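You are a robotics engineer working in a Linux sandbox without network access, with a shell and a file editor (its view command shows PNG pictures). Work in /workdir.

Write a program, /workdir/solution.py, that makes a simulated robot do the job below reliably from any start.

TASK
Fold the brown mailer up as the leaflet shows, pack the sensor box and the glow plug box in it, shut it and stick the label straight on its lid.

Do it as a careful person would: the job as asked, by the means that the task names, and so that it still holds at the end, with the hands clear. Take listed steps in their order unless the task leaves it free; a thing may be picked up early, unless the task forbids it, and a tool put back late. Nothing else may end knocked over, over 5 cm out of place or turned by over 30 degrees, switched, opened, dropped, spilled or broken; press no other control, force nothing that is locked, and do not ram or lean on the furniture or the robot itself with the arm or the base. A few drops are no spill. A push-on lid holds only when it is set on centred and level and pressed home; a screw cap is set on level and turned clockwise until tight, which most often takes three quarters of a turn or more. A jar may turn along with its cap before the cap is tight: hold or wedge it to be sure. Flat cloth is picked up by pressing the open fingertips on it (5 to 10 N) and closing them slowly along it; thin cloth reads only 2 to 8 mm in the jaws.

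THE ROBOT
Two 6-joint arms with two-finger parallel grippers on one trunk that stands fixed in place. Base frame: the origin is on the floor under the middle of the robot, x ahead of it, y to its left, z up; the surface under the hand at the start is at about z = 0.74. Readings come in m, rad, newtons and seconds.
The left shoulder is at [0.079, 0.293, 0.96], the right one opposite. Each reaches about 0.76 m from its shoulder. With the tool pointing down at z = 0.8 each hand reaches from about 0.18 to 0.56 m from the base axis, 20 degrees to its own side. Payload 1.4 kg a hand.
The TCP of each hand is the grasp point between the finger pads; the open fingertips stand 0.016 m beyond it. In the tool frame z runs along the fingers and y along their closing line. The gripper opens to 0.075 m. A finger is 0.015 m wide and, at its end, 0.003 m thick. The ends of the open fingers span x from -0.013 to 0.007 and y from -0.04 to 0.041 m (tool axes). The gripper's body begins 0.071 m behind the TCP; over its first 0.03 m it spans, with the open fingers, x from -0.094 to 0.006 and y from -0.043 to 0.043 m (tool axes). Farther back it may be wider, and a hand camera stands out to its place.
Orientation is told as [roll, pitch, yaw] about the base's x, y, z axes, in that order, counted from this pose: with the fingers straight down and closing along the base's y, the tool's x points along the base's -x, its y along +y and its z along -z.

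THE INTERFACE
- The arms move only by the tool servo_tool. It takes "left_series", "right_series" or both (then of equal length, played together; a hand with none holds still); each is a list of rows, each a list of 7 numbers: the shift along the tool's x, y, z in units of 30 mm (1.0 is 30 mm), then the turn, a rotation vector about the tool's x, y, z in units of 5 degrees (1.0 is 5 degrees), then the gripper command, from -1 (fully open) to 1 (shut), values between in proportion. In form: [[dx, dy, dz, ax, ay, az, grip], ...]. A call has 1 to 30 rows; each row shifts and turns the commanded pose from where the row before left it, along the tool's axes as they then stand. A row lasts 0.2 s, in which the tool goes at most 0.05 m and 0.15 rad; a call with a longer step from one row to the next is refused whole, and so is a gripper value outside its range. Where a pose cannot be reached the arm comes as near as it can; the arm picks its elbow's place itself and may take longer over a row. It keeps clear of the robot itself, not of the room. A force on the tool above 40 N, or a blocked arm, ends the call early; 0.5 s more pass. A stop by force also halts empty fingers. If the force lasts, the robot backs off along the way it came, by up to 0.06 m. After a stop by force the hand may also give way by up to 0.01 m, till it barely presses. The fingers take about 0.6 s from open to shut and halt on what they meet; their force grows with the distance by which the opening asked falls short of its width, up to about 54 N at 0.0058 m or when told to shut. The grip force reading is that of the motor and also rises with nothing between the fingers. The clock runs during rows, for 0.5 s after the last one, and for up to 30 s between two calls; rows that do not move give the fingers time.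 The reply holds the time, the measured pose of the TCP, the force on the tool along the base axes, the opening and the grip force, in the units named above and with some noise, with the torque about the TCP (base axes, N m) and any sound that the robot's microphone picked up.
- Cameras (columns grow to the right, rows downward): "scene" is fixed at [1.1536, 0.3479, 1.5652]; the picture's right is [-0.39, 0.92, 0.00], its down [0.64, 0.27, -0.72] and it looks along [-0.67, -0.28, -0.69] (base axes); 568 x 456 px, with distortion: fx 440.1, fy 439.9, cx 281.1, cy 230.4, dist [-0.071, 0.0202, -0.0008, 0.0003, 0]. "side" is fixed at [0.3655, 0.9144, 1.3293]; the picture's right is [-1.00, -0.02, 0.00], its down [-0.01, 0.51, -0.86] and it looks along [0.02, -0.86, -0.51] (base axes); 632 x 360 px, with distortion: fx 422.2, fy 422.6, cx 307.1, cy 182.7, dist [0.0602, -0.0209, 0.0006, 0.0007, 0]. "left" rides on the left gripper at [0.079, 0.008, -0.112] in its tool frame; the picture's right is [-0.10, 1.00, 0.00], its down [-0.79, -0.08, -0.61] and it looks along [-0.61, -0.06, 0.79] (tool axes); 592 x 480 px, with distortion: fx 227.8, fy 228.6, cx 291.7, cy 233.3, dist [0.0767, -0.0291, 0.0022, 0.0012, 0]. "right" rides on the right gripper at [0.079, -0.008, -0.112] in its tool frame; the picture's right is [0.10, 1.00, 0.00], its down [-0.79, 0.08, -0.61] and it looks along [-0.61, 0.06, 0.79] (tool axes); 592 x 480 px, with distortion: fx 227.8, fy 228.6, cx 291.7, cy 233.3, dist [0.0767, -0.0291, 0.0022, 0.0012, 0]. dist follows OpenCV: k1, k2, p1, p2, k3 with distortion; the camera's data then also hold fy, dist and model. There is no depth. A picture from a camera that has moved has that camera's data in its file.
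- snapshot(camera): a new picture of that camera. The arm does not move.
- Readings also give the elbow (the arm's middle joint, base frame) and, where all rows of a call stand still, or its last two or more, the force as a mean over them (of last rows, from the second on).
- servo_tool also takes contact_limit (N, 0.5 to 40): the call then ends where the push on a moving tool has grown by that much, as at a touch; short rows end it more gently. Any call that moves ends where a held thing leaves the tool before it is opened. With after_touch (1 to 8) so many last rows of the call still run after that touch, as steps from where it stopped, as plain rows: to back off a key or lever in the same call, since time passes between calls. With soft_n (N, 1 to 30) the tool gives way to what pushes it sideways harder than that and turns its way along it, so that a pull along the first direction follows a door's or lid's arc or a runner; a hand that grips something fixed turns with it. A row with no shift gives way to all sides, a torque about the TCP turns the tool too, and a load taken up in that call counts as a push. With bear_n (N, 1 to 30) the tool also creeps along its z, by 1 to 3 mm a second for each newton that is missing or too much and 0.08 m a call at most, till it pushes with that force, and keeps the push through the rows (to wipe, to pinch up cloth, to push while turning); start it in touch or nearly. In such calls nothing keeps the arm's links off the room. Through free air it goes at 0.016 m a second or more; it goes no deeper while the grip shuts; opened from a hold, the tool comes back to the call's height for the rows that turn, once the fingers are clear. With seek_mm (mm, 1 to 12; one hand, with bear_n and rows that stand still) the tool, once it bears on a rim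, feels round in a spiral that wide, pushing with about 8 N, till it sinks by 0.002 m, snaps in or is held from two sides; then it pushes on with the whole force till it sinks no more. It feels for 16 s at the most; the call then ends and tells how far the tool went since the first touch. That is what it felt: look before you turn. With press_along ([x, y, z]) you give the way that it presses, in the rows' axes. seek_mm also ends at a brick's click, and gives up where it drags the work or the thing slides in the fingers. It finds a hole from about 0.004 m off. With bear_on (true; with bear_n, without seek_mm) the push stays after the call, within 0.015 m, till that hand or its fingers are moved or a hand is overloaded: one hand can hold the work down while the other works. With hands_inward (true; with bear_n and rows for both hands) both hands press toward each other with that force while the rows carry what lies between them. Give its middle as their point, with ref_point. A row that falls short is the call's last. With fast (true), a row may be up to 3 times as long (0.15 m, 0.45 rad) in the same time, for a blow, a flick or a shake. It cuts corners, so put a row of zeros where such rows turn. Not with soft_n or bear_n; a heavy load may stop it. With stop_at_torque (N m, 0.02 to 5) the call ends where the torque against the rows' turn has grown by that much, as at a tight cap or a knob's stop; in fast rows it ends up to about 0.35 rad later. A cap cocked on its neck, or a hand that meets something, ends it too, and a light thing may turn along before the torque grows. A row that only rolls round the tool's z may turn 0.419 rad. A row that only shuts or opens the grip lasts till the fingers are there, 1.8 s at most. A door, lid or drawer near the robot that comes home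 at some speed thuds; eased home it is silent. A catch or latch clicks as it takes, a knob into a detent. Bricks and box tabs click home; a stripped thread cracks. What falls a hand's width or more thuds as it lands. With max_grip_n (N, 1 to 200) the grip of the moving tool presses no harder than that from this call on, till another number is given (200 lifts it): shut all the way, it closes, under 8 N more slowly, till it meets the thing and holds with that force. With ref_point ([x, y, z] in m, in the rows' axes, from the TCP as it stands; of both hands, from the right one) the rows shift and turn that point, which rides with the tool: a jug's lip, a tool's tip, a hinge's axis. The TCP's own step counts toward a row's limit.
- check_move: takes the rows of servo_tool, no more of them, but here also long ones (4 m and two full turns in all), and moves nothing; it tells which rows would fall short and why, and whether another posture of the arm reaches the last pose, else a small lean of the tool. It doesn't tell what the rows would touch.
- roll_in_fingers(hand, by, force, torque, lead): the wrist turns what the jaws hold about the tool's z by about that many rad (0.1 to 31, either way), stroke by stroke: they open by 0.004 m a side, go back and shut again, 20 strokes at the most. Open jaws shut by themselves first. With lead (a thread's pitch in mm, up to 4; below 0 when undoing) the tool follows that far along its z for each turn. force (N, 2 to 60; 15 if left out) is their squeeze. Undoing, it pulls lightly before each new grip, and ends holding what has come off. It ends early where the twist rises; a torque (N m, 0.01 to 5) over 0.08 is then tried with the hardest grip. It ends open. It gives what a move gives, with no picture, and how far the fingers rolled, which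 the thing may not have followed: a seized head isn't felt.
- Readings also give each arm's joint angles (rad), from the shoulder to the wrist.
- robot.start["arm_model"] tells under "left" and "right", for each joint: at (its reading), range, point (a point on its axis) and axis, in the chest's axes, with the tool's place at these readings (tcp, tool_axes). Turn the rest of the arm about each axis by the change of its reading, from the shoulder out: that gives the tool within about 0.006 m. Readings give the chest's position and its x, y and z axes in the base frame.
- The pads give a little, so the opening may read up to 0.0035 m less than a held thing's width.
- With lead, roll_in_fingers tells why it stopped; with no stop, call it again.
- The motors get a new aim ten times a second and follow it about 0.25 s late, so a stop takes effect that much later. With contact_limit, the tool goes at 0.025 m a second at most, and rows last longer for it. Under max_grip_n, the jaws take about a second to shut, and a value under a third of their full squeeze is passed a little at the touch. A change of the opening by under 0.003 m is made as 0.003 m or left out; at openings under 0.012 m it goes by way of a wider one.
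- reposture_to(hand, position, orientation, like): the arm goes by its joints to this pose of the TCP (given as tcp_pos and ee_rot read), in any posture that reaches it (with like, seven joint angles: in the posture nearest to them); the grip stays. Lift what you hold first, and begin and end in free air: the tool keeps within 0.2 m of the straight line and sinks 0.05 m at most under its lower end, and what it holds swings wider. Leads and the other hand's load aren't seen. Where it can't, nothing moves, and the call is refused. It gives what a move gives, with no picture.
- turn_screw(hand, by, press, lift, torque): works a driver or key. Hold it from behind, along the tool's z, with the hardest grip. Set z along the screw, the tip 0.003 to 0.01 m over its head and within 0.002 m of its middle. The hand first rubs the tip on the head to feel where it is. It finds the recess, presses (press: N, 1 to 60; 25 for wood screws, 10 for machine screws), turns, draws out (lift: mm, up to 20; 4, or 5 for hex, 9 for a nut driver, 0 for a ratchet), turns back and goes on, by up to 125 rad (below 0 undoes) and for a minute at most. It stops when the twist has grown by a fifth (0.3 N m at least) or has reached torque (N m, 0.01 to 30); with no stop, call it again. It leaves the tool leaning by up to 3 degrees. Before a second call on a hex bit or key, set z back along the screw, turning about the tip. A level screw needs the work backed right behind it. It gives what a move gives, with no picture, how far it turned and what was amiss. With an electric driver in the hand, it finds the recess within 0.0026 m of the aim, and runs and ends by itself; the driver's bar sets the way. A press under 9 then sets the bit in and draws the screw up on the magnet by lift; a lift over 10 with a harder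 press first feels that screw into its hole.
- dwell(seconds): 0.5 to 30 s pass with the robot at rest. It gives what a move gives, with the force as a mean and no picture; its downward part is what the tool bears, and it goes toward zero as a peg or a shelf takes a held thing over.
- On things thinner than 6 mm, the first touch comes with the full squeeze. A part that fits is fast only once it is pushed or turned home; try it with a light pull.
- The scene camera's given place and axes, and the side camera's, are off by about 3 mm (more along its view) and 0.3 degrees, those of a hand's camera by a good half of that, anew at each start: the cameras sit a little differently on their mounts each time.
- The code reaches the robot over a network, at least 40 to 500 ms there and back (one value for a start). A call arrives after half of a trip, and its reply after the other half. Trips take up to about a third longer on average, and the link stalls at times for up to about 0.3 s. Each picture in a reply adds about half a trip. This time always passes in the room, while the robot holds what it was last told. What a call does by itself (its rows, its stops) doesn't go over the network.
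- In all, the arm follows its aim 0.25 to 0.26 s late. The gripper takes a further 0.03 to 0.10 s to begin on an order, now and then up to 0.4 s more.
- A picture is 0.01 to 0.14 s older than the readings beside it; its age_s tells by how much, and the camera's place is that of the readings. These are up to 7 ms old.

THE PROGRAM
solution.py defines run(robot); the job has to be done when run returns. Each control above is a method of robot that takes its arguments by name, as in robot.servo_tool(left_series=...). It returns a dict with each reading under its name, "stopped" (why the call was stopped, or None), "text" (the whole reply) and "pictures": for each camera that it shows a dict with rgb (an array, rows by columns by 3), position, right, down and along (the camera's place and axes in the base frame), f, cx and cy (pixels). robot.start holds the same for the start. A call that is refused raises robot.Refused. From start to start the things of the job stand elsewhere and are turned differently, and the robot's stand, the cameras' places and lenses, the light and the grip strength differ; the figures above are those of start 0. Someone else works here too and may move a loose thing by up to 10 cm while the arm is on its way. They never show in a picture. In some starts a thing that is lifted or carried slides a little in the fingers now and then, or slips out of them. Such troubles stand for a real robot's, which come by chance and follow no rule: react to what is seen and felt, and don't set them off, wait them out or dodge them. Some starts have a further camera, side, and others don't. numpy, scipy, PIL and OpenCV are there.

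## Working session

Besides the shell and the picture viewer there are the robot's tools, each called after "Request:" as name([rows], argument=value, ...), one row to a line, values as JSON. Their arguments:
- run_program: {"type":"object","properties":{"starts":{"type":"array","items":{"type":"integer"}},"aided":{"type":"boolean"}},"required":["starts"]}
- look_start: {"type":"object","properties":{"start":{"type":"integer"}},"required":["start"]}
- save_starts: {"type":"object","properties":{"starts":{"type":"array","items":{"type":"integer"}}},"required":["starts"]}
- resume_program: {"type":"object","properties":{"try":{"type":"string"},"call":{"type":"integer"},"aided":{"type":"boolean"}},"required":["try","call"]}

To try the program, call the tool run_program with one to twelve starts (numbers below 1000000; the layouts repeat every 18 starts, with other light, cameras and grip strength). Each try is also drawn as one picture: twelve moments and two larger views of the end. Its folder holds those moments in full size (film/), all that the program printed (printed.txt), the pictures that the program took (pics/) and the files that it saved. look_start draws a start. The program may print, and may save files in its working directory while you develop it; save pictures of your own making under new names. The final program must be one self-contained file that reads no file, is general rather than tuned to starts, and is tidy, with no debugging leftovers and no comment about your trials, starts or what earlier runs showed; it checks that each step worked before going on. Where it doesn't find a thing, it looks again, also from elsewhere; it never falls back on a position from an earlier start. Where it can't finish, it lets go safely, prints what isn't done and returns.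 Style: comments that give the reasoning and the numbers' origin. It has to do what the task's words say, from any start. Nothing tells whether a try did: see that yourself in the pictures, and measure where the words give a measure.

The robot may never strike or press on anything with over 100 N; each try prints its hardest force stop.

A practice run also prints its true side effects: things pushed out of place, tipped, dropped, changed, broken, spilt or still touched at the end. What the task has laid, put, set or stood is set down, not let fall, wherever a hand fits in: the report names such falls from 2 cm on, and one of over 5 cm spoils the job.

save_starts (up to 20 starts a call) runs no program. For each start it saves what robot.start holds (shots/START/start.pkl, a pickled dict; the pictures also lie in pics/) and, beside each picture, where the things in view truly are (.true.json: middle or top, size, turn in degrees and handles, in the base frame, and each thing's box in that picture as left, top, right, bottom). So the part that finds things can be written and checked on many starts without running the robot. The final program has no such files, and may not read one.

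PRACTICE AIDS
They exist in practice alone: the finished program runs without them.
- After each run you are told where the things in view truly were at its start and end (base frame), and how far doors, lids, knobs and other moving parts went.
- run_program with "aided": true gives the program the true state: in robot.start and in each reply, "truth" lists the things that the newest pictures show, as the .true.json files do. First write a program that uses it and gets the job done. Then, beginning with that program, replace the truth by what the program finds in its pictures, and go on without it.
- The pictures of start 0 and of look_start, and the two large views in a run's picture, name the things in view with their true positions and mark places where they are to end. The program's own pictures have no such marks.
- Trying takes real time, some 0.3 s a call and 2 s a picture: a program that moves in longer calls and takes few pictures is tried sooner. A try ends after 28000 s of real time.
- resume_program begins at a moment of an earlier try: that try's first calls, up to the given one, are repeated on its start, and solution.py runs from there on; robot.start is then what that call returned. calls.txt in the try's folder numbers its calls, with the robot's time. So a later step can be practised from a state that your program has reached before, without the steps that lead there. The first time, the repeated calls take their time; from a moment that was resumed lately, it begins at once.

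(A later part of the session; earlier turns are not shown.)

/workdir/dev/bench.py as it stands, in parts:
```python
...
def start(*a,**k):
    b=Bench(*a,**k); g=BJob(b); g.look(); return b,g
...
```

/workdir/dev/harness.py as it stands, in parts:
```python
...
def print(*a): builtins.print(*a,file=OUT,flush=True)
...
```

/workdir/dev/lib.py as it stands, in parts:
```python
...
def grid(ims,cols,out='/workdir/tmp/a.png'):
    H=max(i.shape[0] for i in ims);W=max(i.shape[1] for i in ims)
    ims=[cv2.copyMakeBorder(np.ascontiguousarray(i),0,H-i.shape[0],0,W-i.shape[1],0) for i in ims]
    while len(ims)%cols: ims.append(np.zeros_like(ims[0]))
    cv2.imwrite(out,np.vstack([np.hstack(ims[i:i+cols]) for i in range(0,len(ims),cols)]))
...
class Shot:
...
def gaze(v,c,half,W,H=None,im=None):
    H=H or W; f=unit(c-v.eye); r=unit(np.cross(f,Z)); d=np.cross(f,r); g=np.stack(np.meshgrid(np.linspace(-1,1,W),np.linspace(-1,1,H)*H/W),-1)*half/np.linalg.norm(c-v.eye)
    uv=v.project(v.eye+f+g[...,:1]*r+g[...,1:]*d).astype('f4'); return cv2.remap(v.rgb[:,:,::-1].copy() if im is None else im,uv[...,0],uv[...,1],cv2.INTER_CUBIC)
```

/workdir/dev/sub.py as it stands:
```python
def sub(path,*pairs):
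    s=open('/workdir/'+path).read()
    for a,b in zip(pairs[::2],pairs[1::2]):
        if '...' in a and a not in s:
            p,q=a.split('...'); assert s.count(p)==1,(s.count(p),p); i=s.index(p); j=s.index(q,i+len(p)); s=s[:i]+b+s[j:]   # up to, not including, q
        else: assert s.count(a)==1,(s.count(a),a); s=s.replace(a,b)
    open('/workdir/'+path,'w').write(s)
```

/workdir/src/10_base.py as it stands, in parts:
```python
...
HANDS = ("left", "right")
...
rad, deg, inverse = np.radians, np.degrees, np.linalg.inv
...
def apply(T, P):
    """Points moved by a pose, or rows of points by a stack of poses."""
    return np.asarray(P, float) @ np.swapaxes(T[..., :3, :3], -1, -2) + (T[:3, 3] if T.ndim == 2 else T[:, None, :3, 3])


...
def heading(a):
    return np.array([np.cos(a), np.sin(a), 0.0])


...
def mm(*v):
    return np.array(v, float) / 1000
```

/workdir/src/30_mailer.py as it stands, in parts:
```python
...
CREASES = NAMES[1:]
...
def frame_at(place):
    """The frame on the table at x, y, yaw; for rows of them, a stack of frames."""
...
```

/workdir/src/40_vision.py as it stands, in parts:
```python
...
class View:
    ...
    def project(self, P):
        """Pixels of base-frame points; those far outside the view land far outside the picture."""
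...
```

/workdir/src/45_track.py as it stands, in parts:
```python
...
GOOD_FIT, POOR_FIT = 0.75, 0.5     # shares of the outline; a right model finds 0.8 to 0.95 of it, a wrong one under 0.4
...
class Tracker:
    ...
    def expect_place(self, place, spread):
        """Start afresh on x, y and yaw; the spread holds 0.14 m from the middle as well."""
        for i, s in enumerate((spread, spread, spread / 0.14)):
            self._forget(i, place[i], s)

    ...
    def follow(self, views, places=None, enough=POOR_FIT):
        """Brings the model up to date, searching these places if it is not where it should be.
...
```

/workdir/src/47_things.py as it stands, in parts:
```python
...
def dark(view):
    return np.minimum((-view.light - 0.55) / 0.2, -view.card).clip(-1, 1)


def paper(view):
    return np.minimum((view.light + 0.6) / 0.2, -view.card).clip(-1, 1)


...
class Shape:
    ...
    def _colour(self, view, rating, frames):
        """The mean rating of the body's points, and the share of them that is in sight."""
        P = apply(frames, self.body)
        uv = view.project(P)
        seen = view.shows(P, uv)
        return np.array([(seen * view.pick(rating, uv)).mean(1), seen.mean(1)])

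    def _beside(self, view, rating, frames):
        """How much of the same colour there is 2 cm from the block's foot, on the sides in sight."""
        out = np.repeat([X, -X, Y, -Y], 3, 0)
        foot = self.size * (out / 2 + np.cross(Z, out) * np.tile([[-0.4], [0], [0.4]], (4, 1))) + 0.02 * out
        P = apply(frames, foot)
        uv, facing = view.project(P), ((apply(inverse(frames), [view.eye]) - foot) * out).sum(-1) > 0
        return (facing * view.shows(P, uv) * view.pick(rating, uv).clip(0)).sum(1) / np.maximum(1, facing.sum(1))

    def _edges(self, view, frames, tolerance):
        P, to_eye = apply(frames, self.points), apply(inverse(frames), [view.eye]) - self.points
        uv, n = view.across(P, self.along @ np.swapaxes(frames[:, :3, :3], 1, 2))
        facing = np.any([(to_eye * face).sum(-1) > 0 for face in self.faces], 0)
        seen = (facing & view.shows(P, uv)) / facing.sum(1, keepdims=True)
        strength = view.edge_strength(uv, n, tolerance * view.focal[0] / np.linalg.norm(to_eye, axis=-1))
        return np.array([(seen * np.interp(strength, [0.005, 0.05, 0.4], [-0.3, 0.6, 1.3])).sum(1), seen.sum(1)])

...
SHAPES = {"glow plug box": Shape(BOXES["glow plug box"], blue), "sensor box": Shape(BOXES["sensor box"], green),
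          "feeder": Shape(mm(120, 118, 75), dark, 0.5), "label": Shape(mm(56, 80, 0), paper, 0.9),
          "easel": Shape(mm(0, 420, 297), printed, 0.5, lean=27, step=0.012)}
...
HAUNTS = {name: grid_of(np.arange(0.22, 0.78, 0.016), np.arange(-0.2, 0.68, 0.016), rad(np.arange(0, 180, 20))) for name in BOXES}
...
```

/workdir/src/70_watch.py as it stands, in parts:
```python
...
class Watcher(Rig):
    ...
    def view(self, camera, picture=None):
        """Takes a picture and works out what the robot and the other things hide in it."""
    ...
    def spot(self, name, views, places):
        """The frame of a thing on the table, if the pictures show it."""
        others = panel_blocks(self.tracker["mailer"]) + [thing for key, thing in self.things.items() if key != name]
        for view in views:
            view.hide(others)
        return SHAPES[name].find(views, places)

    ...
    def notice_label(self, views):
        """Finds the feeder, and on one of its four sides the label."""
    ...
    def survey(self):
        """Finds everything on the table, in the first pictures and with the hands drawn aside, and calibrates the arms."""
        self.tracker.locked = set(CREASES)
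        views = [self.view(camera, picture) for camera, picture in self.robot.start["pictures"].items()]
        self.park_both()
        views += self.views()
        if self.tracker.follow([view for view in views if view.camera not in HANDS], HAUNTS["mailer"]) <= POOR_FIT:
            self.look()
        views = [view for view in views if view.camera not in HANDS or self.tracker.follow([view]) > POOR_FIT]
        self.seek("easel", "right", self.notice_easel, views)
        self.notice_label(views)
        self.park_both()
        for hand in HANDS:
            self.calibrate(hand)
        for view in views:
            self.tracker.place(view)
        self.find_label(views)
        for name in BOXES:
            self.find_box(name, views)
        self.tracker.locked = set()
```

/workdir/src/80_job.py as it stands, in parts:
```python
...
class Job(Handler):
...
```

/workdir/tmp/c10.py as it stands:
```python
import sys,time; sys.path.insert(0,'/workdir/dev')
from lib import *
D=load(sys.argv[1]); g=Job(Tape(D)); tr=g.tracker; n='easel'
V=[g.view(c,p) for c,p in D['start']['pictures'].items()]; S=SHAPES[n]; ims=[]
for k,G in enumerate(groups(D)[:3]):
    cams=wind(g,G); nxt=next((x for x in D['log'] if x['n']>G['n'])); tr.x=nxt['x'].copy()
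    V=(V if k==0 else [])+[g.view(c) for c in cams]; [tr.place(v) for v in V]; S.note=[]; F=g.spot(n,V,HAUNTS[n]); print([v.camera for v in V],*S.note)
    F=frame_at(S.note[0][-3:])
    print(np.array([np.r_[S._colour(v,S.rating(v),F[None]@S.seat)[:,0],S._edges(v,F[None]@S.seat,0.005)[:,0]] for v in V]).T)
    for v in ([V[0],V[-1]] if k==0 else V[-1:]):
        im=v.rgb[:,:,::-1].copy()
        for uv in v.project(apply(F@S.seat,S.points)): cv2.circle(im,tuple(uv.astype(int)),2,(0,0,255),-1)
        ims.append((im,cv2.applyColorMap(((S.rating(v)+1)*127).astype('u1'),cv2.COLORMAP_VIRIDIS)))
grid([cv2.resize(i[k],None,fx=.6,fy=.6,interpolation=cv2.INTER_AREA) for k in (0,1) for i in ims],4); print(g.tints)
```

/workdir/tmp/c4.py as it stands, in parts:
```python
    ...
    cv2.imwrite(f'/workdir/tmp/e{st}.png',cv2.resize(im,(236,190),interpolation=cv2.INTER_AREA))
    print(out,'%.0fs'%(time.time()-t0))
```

View /workdir/tmp/a.png

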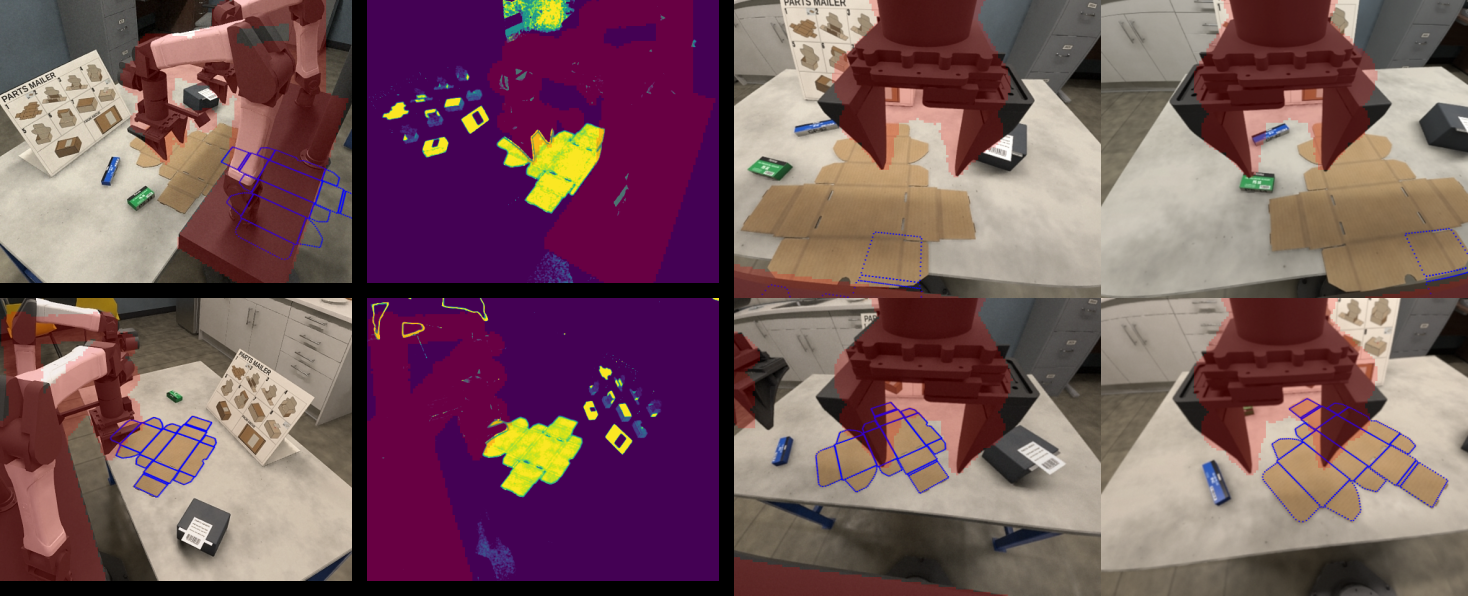

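```bash
cd /workdir && cat > tmp/c13.py <<'E'
import sys,time; sys.path.insert(0,'/workdir/dev')
from lib import *
ims=[]
for st in map(int,sys.argv[3:]):
    r=Shot(st); g=Job(r); tr=g.tracker; tr.locked=set(CREASES); P=r.start['pictures']; cams=[c for c in P if c!='side' or sys.argv[1]=='side']; V=[g.view(c,P[c]) for c in cams]
    f=tr.follow(V,HAUNTS['mailer']); t=r.T['label']; r.T['feeder']=dict(yaw=t['yaw'],centre=t['centre']+0.043*heading(rad(t['yaw']+90)))
    n=sys.argv[2]; t=r.T[n]; S=SHAPES[n]; S.note=[]; F=g.spot(n,V,HAUNTS[n]); print(st,'%.2f'%f,tr['mailer'][:2]-r.T['brown mailer']['centre'][:2],'true',np.array(t['centre']),t['yaw'],*S.note, n=='feeder' and g.notice_label(V))
    Ft=frame_at([*t['centre'][:2],rad(t['yaw'])])
    print(np.array([np.r_[S._colour(v,S.rating(v),Ft[None]@S.seat)[:,0],S._edges(v,Ft[None]@S.seat,0.005)[:,0],S._beside(v,S.rating(v),Ft[None]@S.seat)] for v in V]).ravel())
    for v in V[:2]:
        im=v.rgb[:,:,::-1].copy()
        for uv in v.project(apply(Ft@S.seat,S.points)): cv2.circle(im,tuple(uv.astype(int)),0,(0,0,255),-1)
        ims+=[gaze(v,np.array(t['centre'])-0.03*Z,0.14,170,im=i) for i in (im,cv2.applyColorMap(((S.rating(v)+1)*127).astype('u1'),cv2.COLORMAP_VIRIDIS))]
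grid(ims,8)
E
OMP_NUM_THREADS=1 python3 tmp/c13.py no feeder 104 106 109 112 114 116 117 101
```

```text
104 0.92 [ 0.   -0.01] true [ 0.47 -0.23  0.81] -110.0 [ 0.64  0.62  9.    1.74  0.47 -0.23  0.94] [ 0.55  0.93  9.    1.75  0.47 -0.24  1.17] [ 0.63  0.53  9.    1.66  0.46 -0.22  0.06] True
[ 0.47  0.94  0.43  0.53  0.5  -0.06  0.45  0.27  0.45  0.33  0.57  0.74  0.38  0.64  0.5 ]
106 0.96 [ 0.01 -0.  ] true [ 0.35 -0.43  0.81] -119.0 [ 0.45  0.63  9.    0.89  0.37 -0.41  0.58] [ 0.42  0.44  9.    0.86  0.36 -0.42  0.82] [ 0.34  0.49  9.    0.88  0.35 -0.42  0.03] False
[0.01 0.3  0.18 0.46 0.33 0.35 0.36 0.23 0.5  0.2  0.   0.   0.   0.   0.  ]
109 0.91 [ 0.01 -0.01] true [ 0.52 -0.33  0.81] -94.0 [ 0.49  0.57  0.46  1.75  0.53 -0.33  0.06] [ 0.62  0.44  0.29  2.17  0.54 -0.31  0.52] [ 0.42  0.48  0.35  1.88  0.52 -0.32  1.12] True
[0.18 0.57 0.27 0.4  0.   0.46 1.   0.27 1.   0.67 0.24 0.26 0.15 0.31 0.5 ]
112 0.98 [ 0.   -0.01] true [ 0.41 -0.36  0.81] -97.0 [ 0.35  0.75  0.72  1.48  0.41 -0.37 -0.17] [ 0.4   0.47  0.33  1.5   0.41 -0.37  1.45] [ 0.44  0.38  0.29  1.63  0.41 -0.34 -0.14] True
[0.4  0.4  0.21 0.44 0.5  0.2  1.   0.25 1.   0.33 0.01 0.01 0.02 0.09 0.  ]
114 0.98 [0.01 0.  ] true [ 0.45 -0.28  0.81] -55.0 [ 0.96  0.62  9.    1.49  0.22 -0.09  1.37] [ 0.91  0.55  0.68  1.68  0.22 -0.05  1.37] [ 0.79  0.46  9.    1.07  0.22 -0.28  0.05] False
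[-0.04  1.    0.56  1.    0.17  0.36  0.99  0.34  0.9   0.5   0.    0.    0.02  0.06  0.  ]
116 0.97 [-0. -0.] true [ 0.28 -0.44  0.81] -70.0 [ 0.29  0.97  0.77  1.59  0.28 -0.44  0.38] [ 0.29  0.97  0.77  1.59  0.28 -0.44  0.38] [ 0.29  0.97  0.77  1.59  0.28 -0.44  0.38] False
[0.25 1.   0.81 1.   0.33 0.34 0.34 0.17 0.41 0.67 0.02 0.02 0.06 0.18 0.17]
117 0.93 [-0.    0.01] true [ 0.55 -0.32  0.81] -128.0 [ 0.19  0.39  9.    0.71  0.7  -0.54  0.82] [ 0.22  0.29  9.    0.46  0.7  -0.56  0.1 ] [ 0.11  0.24  9.    0.32  0.67 -0.55  0.48] False
[0.5  1.   0.72 0.98 0.   0.19 1.   0.25 1.   1.   0.26 0.26 0.33 0.46 0.5 ]
101 0.93 [ 0.   -0.01] true [ 0.36 -0.34  0.81] -101.0 [ 0.21  0.59  0.67  0.99  0.36 -0.35  1.38] [ 0.32  0.38  0.38  1.07  0.37 -0.32  0.81] [ 0.21  0.56  0.63  0.99  0.36 -0.35 -0.19] True
[-0.01  0.01  0.04  0.12  0.    0.23  1.    0.3   0.88  0.33  0.    0.    0.    0.    0.  ]
```

View /workdir/tmp/a.png

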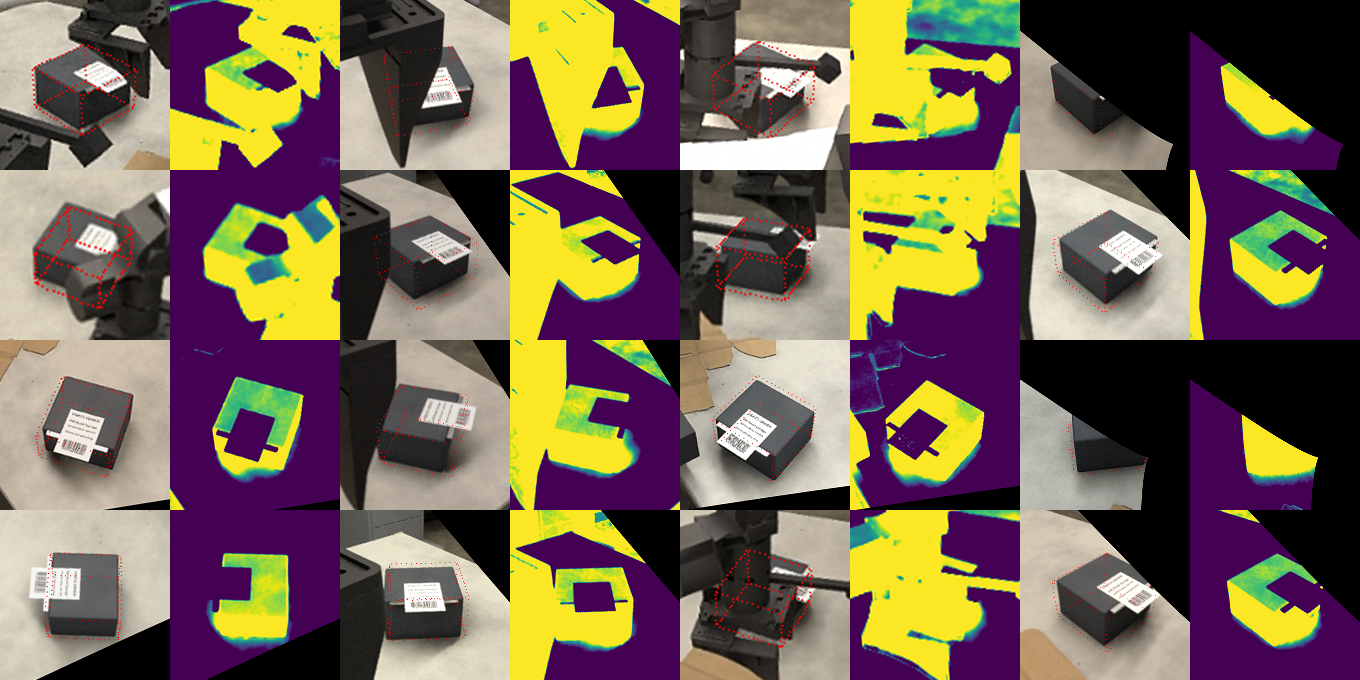

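```bash
cd /workdir && cat > tmp/e.py <<'E'
import sys; sys.path.insert(0,'/workdir/dev')
from sub import sub
sub('src/47_things.py','foot = self.size * (out / 2 + np.cross','foot = self.size * ((out - Z) / 2 + np.cross',
'''def paper(view):''','''def housing(view):
    """The feeder is dark, but the label covers a third of it."""
    return dark(view).clip(-0.3)


def paper(view):''','mm(120, 118, 75), dark, 0.5','mm(120, 118, 75), housing, 0.55')
sub('src/70_watch.py','''        if self.tracker.follow([view for view in views if view.camera not in HANDS], HAUNTS["mailer"]) <= POOR_FIT:
''','''        # The hands' cameras are some degrees off as yet, so the fixed ones are asked first.
        fixed = [view for view in views if view.camera not in HANDS]
        if all(self.tracker.follow(some, HAUNTS["mailer"], 0.6) <= 0.6 for some in (fixed, views)):
''','''        self.tracker.locked = set(CREASES)
''','''        self.tracker.locked = set(CREASES)
        self.tracker.expect_place(HAUNTS["mailer"].mean(0), 0.1)
''')
E
python3 tmp/e.py; sed -i 's/f=tr.follow(\[v for v in V if v.camera not in HANDS\],HAUNTS\[.mailer.\]);/tr.locked=set(CREASES); any(tr.follow(s,HAUNTS["mailer"],0.6)>0.6 for s in ([v for v in V if v.camera not in HANDS],V));/; s/print(out,/print(out,g.notice_label(V),/' tmp/c4.py; export OMP_NUM_THREADS=1;  python3 tmp/c10.py 063_start42 | grep scene; (python3 tmp/c4.py no $(seq 0 17) > tmp/o1.txt &  python3 tmp/c4.py no $(seq 100 119) > tmp/o2.txt; wait); cat tmp/o1.txt tmp/o2.txt | sed -E 's/\| ([gs]) ([-0-9,]{3,}) \([^)]*\)/\1 \2/g'
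```

```text
['scene', 'right', 'left', 'side', 'scene', 'side', 'left', 'right'] [ 0.47  0.67  0.45  4.72  0.82  0.08 -0.  ] [0.46 0.68 0.45 4.72 0.82 0.08 0.  ] [ 0.47  0.67  0.45  4.72  0.82  0.08 -0.  ]
['scene', 'side', 'right'] [ 0.44  0.75  0.51  2.51  0.81  0.08 -0.01] [ 0.44  0.75  0.52  2.51  0.81  0.08 -0.01] [ 0.44  0.75  0.51  2.51  0.81  0.08 -0.01]
['scene', 'side', 'right'] [ 0.5   0.64  0.47  2.36  0.82  0.08 -0.02] [ 0.5   0.64  0.47  2.36  0.82  0.08 -0.02] [ 0.5   0.39  0.03  2.46  0.83  0.11 -0.11]
{'scene': (np.float32(5.332615), np.float32(0.07631731)), 'right': (np.float32(5.2993793), np.float32(0.09440184)), 'left': (np.float32(5.24499), np.float32(0.08366823)), 'side': (np.float32(5.2579503), np.float32(0.06558895))}
0 -3,-2,-0 g -3,-2,1 s -2,0,-1 | f -0,-4,-3 (0.56 0.82 0.64) | e 757,-79,-19 (0.62 1.00 1.04) True 5s
1 8,-2,1 g 6,1,1 s 4,-2,-1 | f 14,-2,0 (0.73 0.91 0.66) | e 788,3,-1 (0.69 1.11 1.15) True 5s
2 -1,2,0 g -2,6,-1 s -4,4,0 | f 0,-1,1 (0.42 0.78 0.77) | e 731,-140,-6 (0.59 0.95 0.97) True 5s
3 6,-7,-0 g 3,-6,2 s 5,-4,2 | f 5,-8,-3 (0.65 0.95 0.82) | e 753,70,-0 (0.59 1.13 1.19) True 5s
4 2,-7,-1 g 4,-5,1 s 6,-5,0 | f -5,-4,-4 (0.37 0.69 0.81) | e 762,144,-4 (0.60 0.98 1.00) True 5s
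5 2,2,-0 g 2,2,1 s 1,3,-1 | f 1,2,-1 (0.51 0.96 0.96) | e 710,23,3 (0.68 1.07 1.15) True 5s
6 4,7,1 g 3,8,1 s 4,11,-1 | f 6,5,-2 (0.64 0.85 0.72) | e 815,77,-2 (0.61 0.85 0.96) True 5s
7 1,-2,1 g -3,-1,1 s -1,-1,-2 | f 3,-1,-2 (0.53 0.91 0.92) | e 707,57,3 (0.52 0.98 9.00) True 5s
8 -1,1,0 g -1,6,1 s -2,3,0 | f - (0.54 1.03 0.89) | e 641,-111,1 (0.70 0.98 1.10) False 5s
9 -8,1,-1 g -7,1,0 s -6,1,-0 | f -8,-1,-1 (0.64 0.85 0.58) | e 642,93,12 (0.78 1.03 1.19) True 5s
10 -9,-7,-0 g -9,-7,-0 s -10,-7,-0 | f -11,-8,2 (0.81 1.11 1.04) | e 620,-12,9 (0.66 1.01 1.13) True 5s
11 -4,2,1 g -4,4,0 s -5,5,4 | f -5,1,0 (0.54 0.89 0.85) | e 694,70,4 (0.76 1.10 1.16) True 5s
12 -6,1,-0 g -2,1,-0 s -7,1,1 | f -9,-3,-1 (0.67 1.00 1.12) | e 755,225,-4 (0.60 1.11 1.15) True 5s
13 4,-9,-0 g 2,-5,-1 s 2,-7,1 | f 6,-8,4 (0.54 0.81 9.00) | e 757,-69,1 (0.59 0.97 0.98) True 5s
14 -1,-5,0 g -1,-2,1 s -2,-3,-1 | f 4,-3,-3 (0.58 0.86 9.00) | e 680,218,2 (0.33 0.88 9.00) True 5s
15 -0,-1,-0 g -0,-1,1 s -0,-2,1 | f 9,-3,-1 (0.38 0.80 0.82) | e 715,47,5 (0.58 1.06 1.19) True 5s
16 5,-6,-0 g 5,-6,0 s 6,-3,1 | f 7,-9,-2 (0.41 0.86 0.76) | e 720,70,2 (0.32 0.94 1.05) True 6s
17 -7,-8,-0 g -6,-7,0 s -5,-8,0 | f -8,-9,1 (0.73 1.15 1.03) | e 710,130,-0 (0.45 0.93 1.08) True 5s
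100 -1,1,-0 g -1,2,-1 s -4,2,1 | f -2,-0,1 (0.56 0.91 0.86) | e 626,-10,7 (0.57 0.87 1.05) True 6s
101 6,-6,0 g 8,-4,-1 s 8,-4,2 | f 2,-5,0 (0.42 0.69 0.79) | e 709,45,4 (0.74 1.10 1.04) True 6s
102 1,-2,0 g 3,-1,0 s 1,-1,-0 | f 3,-3,-2 (0.67 0.89 1.09) | e 761,228,-3 (0.45 0.93 0.90) False 6s
103 -4,-4,-1 g -3,-3,-0 s -6,-6,1 | f -3,-7,1 (0.46 0.81 0.86) | e 749,-62,-1 (0.69 0.97 1.04) True 5s
104 2,-6,-0 g 4,-7,1 s 2,-7,-0 | f 6,-7,-3 (0.57 1.03 9.00) | e 680,217,0 (0.47 1.16 1.19) True 6s
105 -3,-3,0 g -3,-2,0 s -2,-2,0 | f -3,-5,-1 (0.60 0.94 0.69) | e 697,55,5 (0.71 0.74 0.74) True 5s
106 12,-5,0 g 11,-5,1 s 10,-4,-1 | f 13,29,-28 (0.51 0.69 9.00) | e 726,70,2 (0.52 0.88 9.00) False 5s
107 1,-18,0 g 2,-18,-0 s 1,-16,-1 | f 1,-20,0 (0.48 0.73 0.84) | e 721,120,-0 (0.58 0.97 1.06) True 5s
108 -0,-4,-0 g 0,-3,1 s 1,-0,-0 | f -0,-3,-1 (0.63 0.94 0.94) | e 758,-77,-20 (0.55 0.85 0.73) True 5s
109 6,-9,0 g 6,-9,1 s 6,-9,1 | f 4,-6,-3 (0.57 0.83 0.63) | e 788,-10,-3 (0.67 0.95 0.97) True 5s
110 -1,-3,-0 g -2,-1,1 s -3,-1,1 | f -0,-5,1 (0.79 0.98 0.78) | e 732,-152,-4 (0.83 1.17 1.28) True 5s
111 3,-4,-0 g 3,-2,2 s 4,-2,1 | f 2,-6,-3 (0.60 0.92 0.77) | e 752,67,0 (0.72 1.23 1.31) True 5s
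112 3,-13,-0 g 2,-12,1 s 3,-11,1 | f 3,-13,-3 (0.50 0.87 0.82) | e 772,135,-3 (0.52 1.05 1.11) True 5s
113 -9,-5,-0 g -8,-5,2 s -7,-4,-0 | f -11,-7,-2 (0.78 1.04 1.16) | e 705,2,5 (0.85 1.13 1.29) True 5s
114 7,8,0 g 5,9,1 | s - (0.99 0.62 -0.12) | f 8,5,1 (0.53 0.83 0.79) | e 818,76,-2 (0.80 1.06 1.09) True 5s
115 2,1,0 g 1,2,-0 s 2,3,-0 | f 3,2,-5 (0.44 0.88 0.66) | e 708,63,3 (0.45 0.99 1.09) True 5s
116 -3,-2,0 g -1,-2,0 s -2,-2,1 | f - (0.50 1.05 0.90) | e 638,-116,1 (0.49 0.90 0.98) False 5s
117 -2,6,-0 g 0,6,-1 s -2,5,-0 | f 0,6,-1 (0.57 0.91 0.76) | e 643,101,12 (0.59 0.87 0.98) True 5s
118 -0,-5,-1 g 1,-5,1 s 1,-3,1 | f -9,-5,0 (0.52 0.97 9.00) | e 632,-33,9 (0.51 0.95 1.03) True 5s
119 -6,7,0 g -5,7,1 s -6,9,-0 | f -7,6,-1 (0.40 0.83 0.83) | e 689,73,3 (0.78 1.07 1.12) True 5s
```

```bash
cd /workdir && cat src/75_handle.py
```

```text
# ------------------------------------------------------------------ holding and moving things

HOLD_N, DRAG_N, GENTLE_N = 25.0, 11.0, 9.0
NEAR_EDGE = 0.30                   # the table begins up to 0.28 m ahead of the robot
CLEAR_Y = 0.42                     # the blank and the hands sweep the table up to here
EASY_PLACE = np.array([0.42, 0.42, TABLE])      # there the left hand can take a box however it is turned
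WORK_PLACES = grid_of(np.arange(0.35, 0.53, 0.0125), np.arange(-0.14, 0.29, 0.02), rad(np.arange(-130, 6, 5)))


class Handler(Watcher):
    """Holds, slides and carries the mailer and the boxes."""

    def __init__(self, robot):
        super().__init__(robot)
        self.taken_at = None    # where the left hand last lifted a box

    def go(self, hand, aim):
        """Travels to an aim in the mailer's frame and makes sure that the mailer is still there."""
        self.reach(hand, aim.within(self.tracker.frame))
        self.confirm(hand)

    def confirm(self, hand):
        before = self.tracker["mailer"][:3].copy()
        self.glance(hand)
        if way_length(way_between(before, self.tracker["mailer"][:3])) > 0.015:
            raise Moved("the mailer keeps moving")

    def roomiest(self, hand, aims):
        """The first of some aims in the mailer's frame that leaves room to the other arm, or else the best."""
        chain, poses = self.chains[hand], self.tracker.frame @ np.array([aim.at for aim in aims])
        between_arms = apart(arm_balls(chain, np.nan_to_num(chain.angles(poses)), 0), self.balls(OTHER[hand]))
        return aims[np.argmax(np.minimum(self.comfort(hand, poses, 0, self.things.values()), between_arms / 0.02).clip(max=1))]

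    def trim(self, hand):
        """Takes out what friction leaves of a move; returns the force that this takes."""
        self.drive(hand, [], limit=4, tolerance=0.0015, tries=2)
        return self.arms[hand].push[:3]

    def arrive(self, hand, aim):
        self.move(hand, self.placed([aim]))
        return self.trim(hand)

    def pin(self, hand, aim, force=HOLD_N, way=0.06 * Z):
        """Presses the fingertips on the mailer, coming in from the given way."""
        self.go(hand, aim.moved(way))
        self.press(hand, aim.within(self.tracker.frame), force)

    def press(self, hand, aim, force):
        """Down by position first: force alone would bend the soft wrist and slide the tips."""
        self.move(hand, [aim.moved(0.008 * Z)])
        trim = self.trim(hand) * [1, 1, 0]
        self.lean_on(hand, aim.moved(-0.006 * Z).pushing(trim), aim, force)

    def lean_on(self, hand, first, aim, force):
        """The joints' friction adds to the force that is read, so the robot may stop; then less has to do."""
        for share in (1, 0.7, 0.5):
            if self.move(hand, [first, aim.pushing(-share * force * Z)], 0.06):
                return

    def let_go(self, hand, *way):
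        here = Aim(self.goal(hand))
        self.move(hand, [here, here.moved(0.01 * Z)] + [here.moved(self.tracker.frame[:3, :3] @ step) for step in way], 0.12)

    def release(self, hand, width=0.034, distance=0.06):
        here = Aim(self.goal(hand))
        self.move(hand, [here], 0.1)
        self.grip(hand, width, max_grip_n=200)
        self.move(hand, [backed(here, distance)])

    def ease(self, hand, aims):
        """Goes back with a springy flap: the force is gone by the third aim."""
        force = self.arms[hand].push[:3]
        self.move(hand, [aim.pushing(force * max(0, 1 - (i + 1) / 3)) for i, aim in enumerate(self.placed(aims))], 0.12)

    def pinch(self, hand, grasp, distance, near):
        """Takes a standing panel between the jaws, lining them up just before it."""
        self.go(hand, backed(grasp, distance))
        self.arrive(hand, backed(grasp, near))
        self.arrive(hand, grasp)
        self.grip(hand, 0)

    def clamp(self, hand, wall):
        """Holds the mailer down by its front wall, kept upright, or by a finished side wall."""
        if self.clamped == (hand, wall):
            return
        self.unclamp()
        if wall == "front":
            self.pinch(hand, front_grasp(OTHER[hand], self.angle("front"), width=30), 0.05, 0.028)
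        else:
            self.pinch(hand, side_grasp(hand, 42, width=34), 0.06, 0.04)
        self.clamped = hand, wall
        held, = self.placed([clamp_aim(hand, wall)])
        self.lean_on(hand, held, held, HOLD_N)
        if wall == "front":
            self.tracker.expect("front", 90, 3)

    def unclamp(self):
        if self.clamped:
            hand, self.clamped = self.clamped[0], None
            self.release(hand)
            self.glance(hand)

    # -------------------------------------------------------------- finding room

    def mailer_gap(self, places):
        """How far the mailer, folded as it is now, would be from the other things at these places."""
        poses = panel_poses(np.r_[0, 0, 0, self.tracker["mailer"][3:]])
        rim = np.vstack([apply(poses[name], OUTLINES[name]) for name in NAMES]) - TABLE * Z
        rim = rim[np.linalg.norm(rim[:, :2], axis=1) > 0.1][::2]
        return clearance((apply(frame_at(places), rim), 0), self.things.values())

    def room(self, places, needs):
        """The least comfort of some (hand, aim) pairs with the mailer at each of these places."""
        score, frames = np.full(len(places), 1.3), frame_at(places)
        for hand, aim in needs:
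            keep = np.flatnonzero(score > 0)
            poses = frames[keep] @ aim.at
            on_table = 1 + (poses[:, 0, 3] - NEAR_EDGE) / 0.03 + 99 * (aim.at[2, 3] > 0.01)
            push = np.hstack([frames[keep, :3, :3] @ part for part in aim.push.reshape(2, 3)]) if aim.push.any() else None
            score[keep] = np.min([score[keep], on_table, self.comfort(hand, poses, aim.width, self.things.values(), push=push, frames=frames[keep])], 0)
        return score

    def choose_place(self, needs, *later):
        """The place with most room for a step, and for as many later ones as can be; and that room."""
        now = self.tracker["mailer"][:3]
        places = np.vstack([now, WORK_PLACES])
        score = self.room(places, needs)
        places, score = places[score > 0], score[score > 0]
        score = np.minimum(score, self.mailer_gap(places) / 0.02)
        if not (score > 0.05).any():
            raise Failed("there is no room to work on the mailer")
        worth, lasting = np.interp(score, [-9, 0.8, 1.3], [-9, 0.8, 1]) - 0.4 * way_length(way_between(now, places)), score
        for more in later:
            lasting = np.minimum(lasting, self.room(places, more))
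            worth = worth + np.interp(lasting, [0.5, 0.8, 1.3], [0, 0.15, 0.2])
        return places[np.argmax(worth)], score[np.argmax(worth)]

    def next_leg(self, place):
        """The first straight stretch of a way to a place on which the mailer keeps clear of things."""
        now = self.tracker["mailer"][:3]
        short = way_between(now, place)
        ends, vias = [], []
        for change in (short, short - [0, 0, 2 * np.pi * np.sign(short[2])])[:1 + (abs(short[2]) > rad(100))]:
            middle = grid_of(np.arange(0.3, 0.53, 0.03), np.arange(-0.06, 0.25, 0.04), now[2] + change[2] * np.array([0, 0.5, 1]))
            vias += [now + change, *middle]
            ends += [now + change] * (1 + len(middle))
        vias, ends = np.array(vias), np.array(ends)
        length = way_length(vias - now) + way_length(ends - vias) + 0.03 * (vias != ends).any(1)
        wanted, best = min(0.02, self.mailer_gap(np.array([now, place])).min() - 0.004), (-np.inf,)
        for i in np.argsort(length):
            if way_length(vias[i] - now) > 0.025 or i == 0:
                spare = self.mailer_gap(np.vstack([np.linspace(now, vias[i], 14), np.linspace(vias[i], ends[i], 14)])).min() - wanted
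                best = max(best, (min(spare, 0) - 0.01 * length[i], i))
                if spare >= 0:
                    break
        change = vias[best[1]] - now
        return change / np.ceil(abs(change[2]) / rad(65) + 1e-6)     # a wrist can follow about that far

    def settle(self, needs, *later):
        """Moves the mailer until the hands have room for a step."""
        if self.room(self.tracker["mailer"][None, :3], needs)[0] > 0.6:
            return
        for tries in range(10):
            (place, best), now = self.choose_place(needs, *later), self.tracker["mailer"][:3]
            if self.room(now[None], needs)[0] > (0.6 - 0.05 * tries) * min(1, best) and way_length(way_between(now, place)) < 0.03:
                return
            self.unclamp()
            self.trace(f"to {place[:2] * 1000} {deg(place[2]):.0f} room {best:.2f}")
            change = self.next_leg(place)
            shifts = [self.carry] if self.angle("front") > 65 and self.angle("lid") < 45 else [self.drag, partial(self.drag, detour=0)]
            if not any(shift(change * share) for share in (1, 0.5, 0.25) for shift in shifts):
                raise Failed("the hands cannot move the mailer where it is needed")
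            self.look()
        raise Failed("the mailer does not stay where it is needed")

    def drag(self, change, detour=1):
        """Slides the mailer by x, y, yaw under a fingertip of each hand; False if they cannot reach."""
        state = self.tracker["mailer"].copy()
        # Fingertips creep over the card by about a fifth of their way, and lose the first few mm.
        places = state[:3] + np.linspace(0, 1.17 + 0.006 / way_length(change), 7)[:, None] * change
        # They slip when they turn it on the spot, but not while it slides: so it is taken aside and back.
        aside = detour * np.interp(0.3 * abs(change[2]) - np.linalg.norm(change[:2]), [0, 0.01, 0.07], [0, 0.02, 0.035])
        middles = places[3] + aside * np.array([heading(a) for a in rad(np.arange(0, 360, 45))])
        middle = middles[np.argmax(3 * np.minimum(self.mailer_gap(middles), 0.03) - np.linalg.norm(middles[:, :2] - WORK_PLACES[:, :2].mean(0), axis=1))]
        frames = frame_at(places + np.bartlett(7)[:, None] * (middle - places[3]))
        poses = panel_poses(state)
        if self.angle("lid") > 80:
            spots, flat, standing = [mm(x, y, 69) for x in (-62, 62) for y in (-25, 0, 25)], ["lid"], []
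        else:
            flat = [name for name in NAMES if poses[name][2, 2] > 0.998]
            standing = panel_blocks(state, [name for name in NAMES if poses[name][2, 2] < 0.9])
            spots = [mm(x, y, 2.8) for x in (-55, 0, 55) for y in (-85, 0, 88, 173, 245)] + [mm(x, 0, 2.8) for x in (-195, -125, 125, 195)]
        ground = [(back, low - 0.02 * Z, high + 0.02 * Z) for back, low, high in panel_blocks(state, flat)]
        options = {hand: [] for hand in HANDS}
        for hand in HANDS:
            chain = self.chains[hand]
            for spot in spots:
                point = apply(frames[3], spot)
                # A finger that creeps off the card's edge would jam on the table.
                creep = 0.3 * (apply(frames[-1], spot) - apply(frames[0], spot)) @ frames[3, :3, :3]
                around = apply(frames[0], spot + creep + 0.012 * np.array([X, -X, Y, -Y]))
                if clearance((around[:, None], 0), ground).max() > 0.002 or clearance((apply(frames[0], [spot]), 0), ground) > 0:
                    continue
                home = (chain.point[0] - point) * [1, 1, 0]
                push = np.c_[DRAG_N * (0.4 * unit(np.gradient(apply(frames, [spot])[:, 0], axis=0)) - Z), np.zeros((7, 3))]
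                for camera, lean, toward in [(camera, *way) for camera in (0, 60, -60)
                                             for way in ((0, home), (25, home), (25, -SIDE[hand] * Y))]:
                    path = frames @ inverse(frames[3]) @ tool(point, turn(Z * rad(camera)) @ home, lean, toward)
                    score = self.comfort(hand, path, 0, self.things.values(), push=push, frames=frames).min()
                    if score > 0.4 and path[:, 0, 3].min() > NEAR_EDGE - 0.06 * (spot[2] < 0.01):
                        balls = arm_balls(chain, chain.angles(path), 0)
                        options[hand].append((min(score, clearance((balls[0][0], balls[1]), standing) / 0.025), path, balls))
        best = (0.4, None)
        for left in options["left"]:
            for right in options["right"]:
                score = min(left[0], right[0], np.interp(gap(left[1][0], right[1][0])[0], [0, 0.1, 0.35], [0, 0.6, 1.2]))
                if score > best[0]:
                    score = min(score, apart(left[2], right[2]).min() / 0.05)
                    best = max(best, (score, (left[1], right[1])), key=lambda option: option[0])
        if best[1] is None:
            return False
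        for hand, path in zip(HANDS, best[1]):
            self.go(hand, Aim(inverse(frames[0]) @ shifted(path[0], 0.04 * Z), 0.004))
        paths = {hand: self.tracker.frame @ inverse(frames[0]) @ path for hand, path in zip(HANDS, best[1])}
        self.move_both({hand: [Aim(shifted(path[0], 0.008 * Z)), Aim(path[0], force=-DRAG_N * Z)] for hand, path in paths.items()}, 0.08)
        # The table's friction, about 0.4 of the push, is made up for ahead of time.
        self.move_both({hand: [Aim(B, force=DRAG_N * (0.4 * unit((B - A)[:3, 3]) - Z)) for A, B in zip(path, path[1:])]
                        for hand, path in paths.items()}, 0.08)
        for _ in range(3):
            if max(np.linalg.norm(self.behind(hand)[:2]) for hand in HANDS) > 0.008:
                self.move_both({hand: [Aim(path[-1], force=self.arms[hand].push[:3] + 0.7 * self.correction(hand, np.array([X, Y])))]
                                for hand, path in paths.items()})
        ends = {hand: Aim(pose(self.tip(hand)[:3, 3], self.goal(hand)[:3, :3])) for hand in HANDS}
        self.move_both({hand: [end.pushing(-DRAG_N * Z), end, end.moved(0.05 * Z)] for hand, end in ends.items()}, 0.1)
        self.tracker.expect_place(state[:3] + change, 0.02)
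        return True

    def carry(self, change):
        """Moves the mailer by x, y, yaw by its front wall; False if no hand can."""
        wall, places = self.angle("front"), self.tracker["mailer"][:3] + np.linspace(0, 1, 7)[:, None] * change
        frames = frame_at(places)
        panels = panel_blocks(self.tracker["mailer"], [name for name in NAMES if name != "front"])

        def score(way):
            hand, grasp = way
            entry = frames[0] @ np.array([grasp.at, backed(grasp, 0.05).at])
            return min(self.comfort(hand, frames @ grasp.at, 0, self.things.values(), frames=frames).min(),
                       self.comfort(hand, entry, grasp.width, panels, 0.008).min(), 1.2 - abs(grasp.at[0, 2]) / 2)

        hand, grasp = max(((hand, front_grasp(side, wall, x, lean, 30)) for hand in HANDS for side in HANDS
                           for x in (-44, -26, 26) for lean in (0, 16, 32)), key=score)
        if score((hand, grasp)) < 0.35:
            return False
        self.park(OTHER[hand])
        self.pinch(hand, grasp, 0.05, 0.025)
        grasp = Aim(grasp.at)
        self.move(hand, [grasp.moved(0.01 * Z).within(frame) for frame in frames], 0.06)
        self.tracker.expect_place(places[-1], 0.006)
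        self.arrive(hand, grasp)
        self.release(hand, 0.03, 0.05)
        return True

    # -------------------------------------------------------------- the boxes

    def box_way(self, name):
        """How the left hand best takes a box from the table: comfort, flip and lean."""
        back, low, high = self.things[name]
        others = [thing for thing in self.obstacles() if thing is not self.things[name]]

        def score(flip, lean):
            grasp = box_grasp(flip, lean).within(inverse(back))
            poses = np.array([aim.at for aim in (grasp.moved(0.008 * Z), backed(grasp, 0.06), grasp.moved(0.04 * Z))])
            return min(1, self.comfort("left", poses, 2 * high[1] + 0.03, others, 0.008).min()) - lean / 100

        return max((score(flip, lean), flip, lean) for flip in (1, -1) for lean in (0, 10, 20, 30))

    def nudge(self, name):
        """Pushes a box that cannot be taken where it lies toward a better place, square on one of its sides."""
        frame, half = inverse(self.things[name][0]), BOXES[name] / 2
        others = [thing for thing in self.obstacles() if thing is not self.things[name]]
        home, wanted = self.chains["left"].point[0] - frame[:3, 3], EASY_PLACE - frame[:3, 3]
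        options = []
        for side, camera, lean in grid_of(*[rad([0, 90, 180, 270])] * 2, [0, 25, 40, 55]):
            way = frame[:3, :3] @ heading(side)
            length, spare = np.clip(way @ wanted / 2, 0.05, 0.12), 0.012 + 0.011 * np.tan(rad(lean))
            point = frame[:3, 3] - (np.abs(heading(side)) @ half + spare) * way + 0.01 * Z
            # Two fingertips side by side push straighter; one behind the other, they reach 3 cm farther.
            first = Aim(tool(point, turn(Z * camera) @ way, lean, home), 0.02 * abs(np.cos(camera)))
            aims = [first.moved(0.035 * Z), first, first.moved((spare + length) * way)]
            score = min(self.comfort("left", np.array([aim.at for aim in aims]), first.width, others + [TABLE_TOP], 0.006).min(),
                        0.8 + 10 * first.width, 0.5 + clearance((frame[None, :3, 3] + length * way, half[0]), others) / 0.1)
            options.append((score * (1.2 + way @ unit(wanted)) - lean / 400, aims))
        above, first, last = max(options, key=lambda option: option[0])[1]
        self.reach("left", above)
        if self.box_change(name) is not None:
            self.move("left", [first, last, last.moved(0.05 * Z)], 0.07)
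            self.find_box(name)

    def box_change(self, name):
        """A closer look at a box: the small motion that corrects its place, or None if it is elsewhere."""
        back = self.things[name][0]
        self.find_box(name)
        if name in self.packed:
            raise Moved(f"the {name} lies in the mailer")
        change = place_of(back @ inverse(self.things[name][0]))
        change[2] = wrap(change[2], np.pi)      # a box looks the same from both ends
        return inverse(back) @ shifted(frame_at(change), -TABLE * Z) @ back if way_length(change) < 0.02 else None

    def holds(self, name):
        """Whether the left jaws stand as wide as the box is, or as it is high if it has been tipped over."""
        return np.abs(self.width("left") - BOXES[name][1:]).min() < 0.007

    def take(self, name):
        """The left hand lifts a box off the table; returns the lean that it holds it with."""
        for _ in range(6):
            score, flip, lean = self.box_way(name)
            if score < 0.1:
                self.nudge(name)
                continue
            back, _, high = self.things[name]
            grasp = box_grasp(flip, lean, 2 * high[1] + 0.03).within(inverse(back))
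            self.reach("left", backed(grasp, 0.06))
            change = self.box_change(name)
            if change is None:
                continue
            grasp = grasp.within(change)
            for aim in (backed(grasp, 0.025), grasp):
                self.move("left", [aim])
                self.trim("left")
            self.grip("left", 0, max_grip_n=GENTLE_N)
            self.taken_at = Aim(grasp.at)
            if self.holds(name):
                self.move("left", [self.taken_at.moved(0.02 * Z)], 0.08)
            if self.holds(name):
                middle = np.linspace(-1, 1, 5)[:, None] * (high[0] - 0.01) * X + high[2] / 2 * Z
                self.arms["left"].load = np.c_[apply(inverse(box_grasp(flip, lean).at), middle), np.full(5, 0.016)]
                del self.things[name]
                self.trace(f"taken {flip} {lean}")
                return lean
            self.release("left", grasp.width)
        raise Failed(f"the {name} cannot be picked up")

    def bear(self, aim):
        """Carries the box in the left hand to an aim in the base frame."""
        self.reach("left", aim)
        if self.width("left") < 0.012:
            self.arms["left"].load = NO_LOAD
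            raise Moved("a box keeps slipping out of the hand")

    def put_down(self, aim, spare, distance):
        """Lowers the box onto what is under it, opens by that much and backs off."""
        self.move("left", [backed(aim, 0.002)])
        self.trim("left")
        self.move("left", [backed(aim, -0.002)])
        self.grip("left", min(FULL_OPENING, self.width("left") + spare), max_grip_n=200)
        self.arms["left"].load = NO_LOAD
        self.move("left", [backed(aim, distance)], 0.1)

    def withdraw(self):
        """A box in the hand first goes back to where it came from."""
        if len(self.arms["left"].load):
            with suppress(Failed):
                self.bear(self.taken_at.moved(0.02 * Z))
                self.put_down(self.taken_at, 0.025, 0.06)
        super().withdraw()

    def aside(self, name):
        """Whether a box lies out of the way of the folding."""
        if name not in self.things:
            return name in self.packed
        back, low, high = self.things[name]
        return apply(inverse(back), grid_of(*zip(low, high)))[:, 1].min() > CLEAR_Y

    def set_aside(self, name):
        lean = self.take(name)
        spots = frame_at(grid_of(np.arange(0.32, 0.56, 0.015), np.arange(0.45, 0.53, 0.015), rad(np.arange(-180, 180, 30))))
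        axis = np.linspace(-0.5, 0.5, 5)[:, None] * (BOXES[name][0] - 0.02) * spots[:, None, :3, 0] + spots[:, None, :3, 3]
        half, grasp = BOXES[name][1] / 2, box_grasp(1, lean)
        score = np.min([self.comfort("left", spots @ aim.at, FULL_OPENING, self.things.values(), 0.012) for aim in (grasp, backed(grasp, 0.06))]
                       + [clearance((axis, half), self.obstacles()) / 0.025, (axis[..., 0].min(1) - NEAR_EDGE) / 0.02,
                          (axis[..., 1].min(1) - half - CLEAR_Y) / 0.025], 0)
        down = grasp.within(spots[np.argmax(np.minimum(score, 1) - spots[:, 0, 3])])
        self.bear(down.moved(0.02 * Z))
        self.put_down(down, 0.025, 0.06)
```

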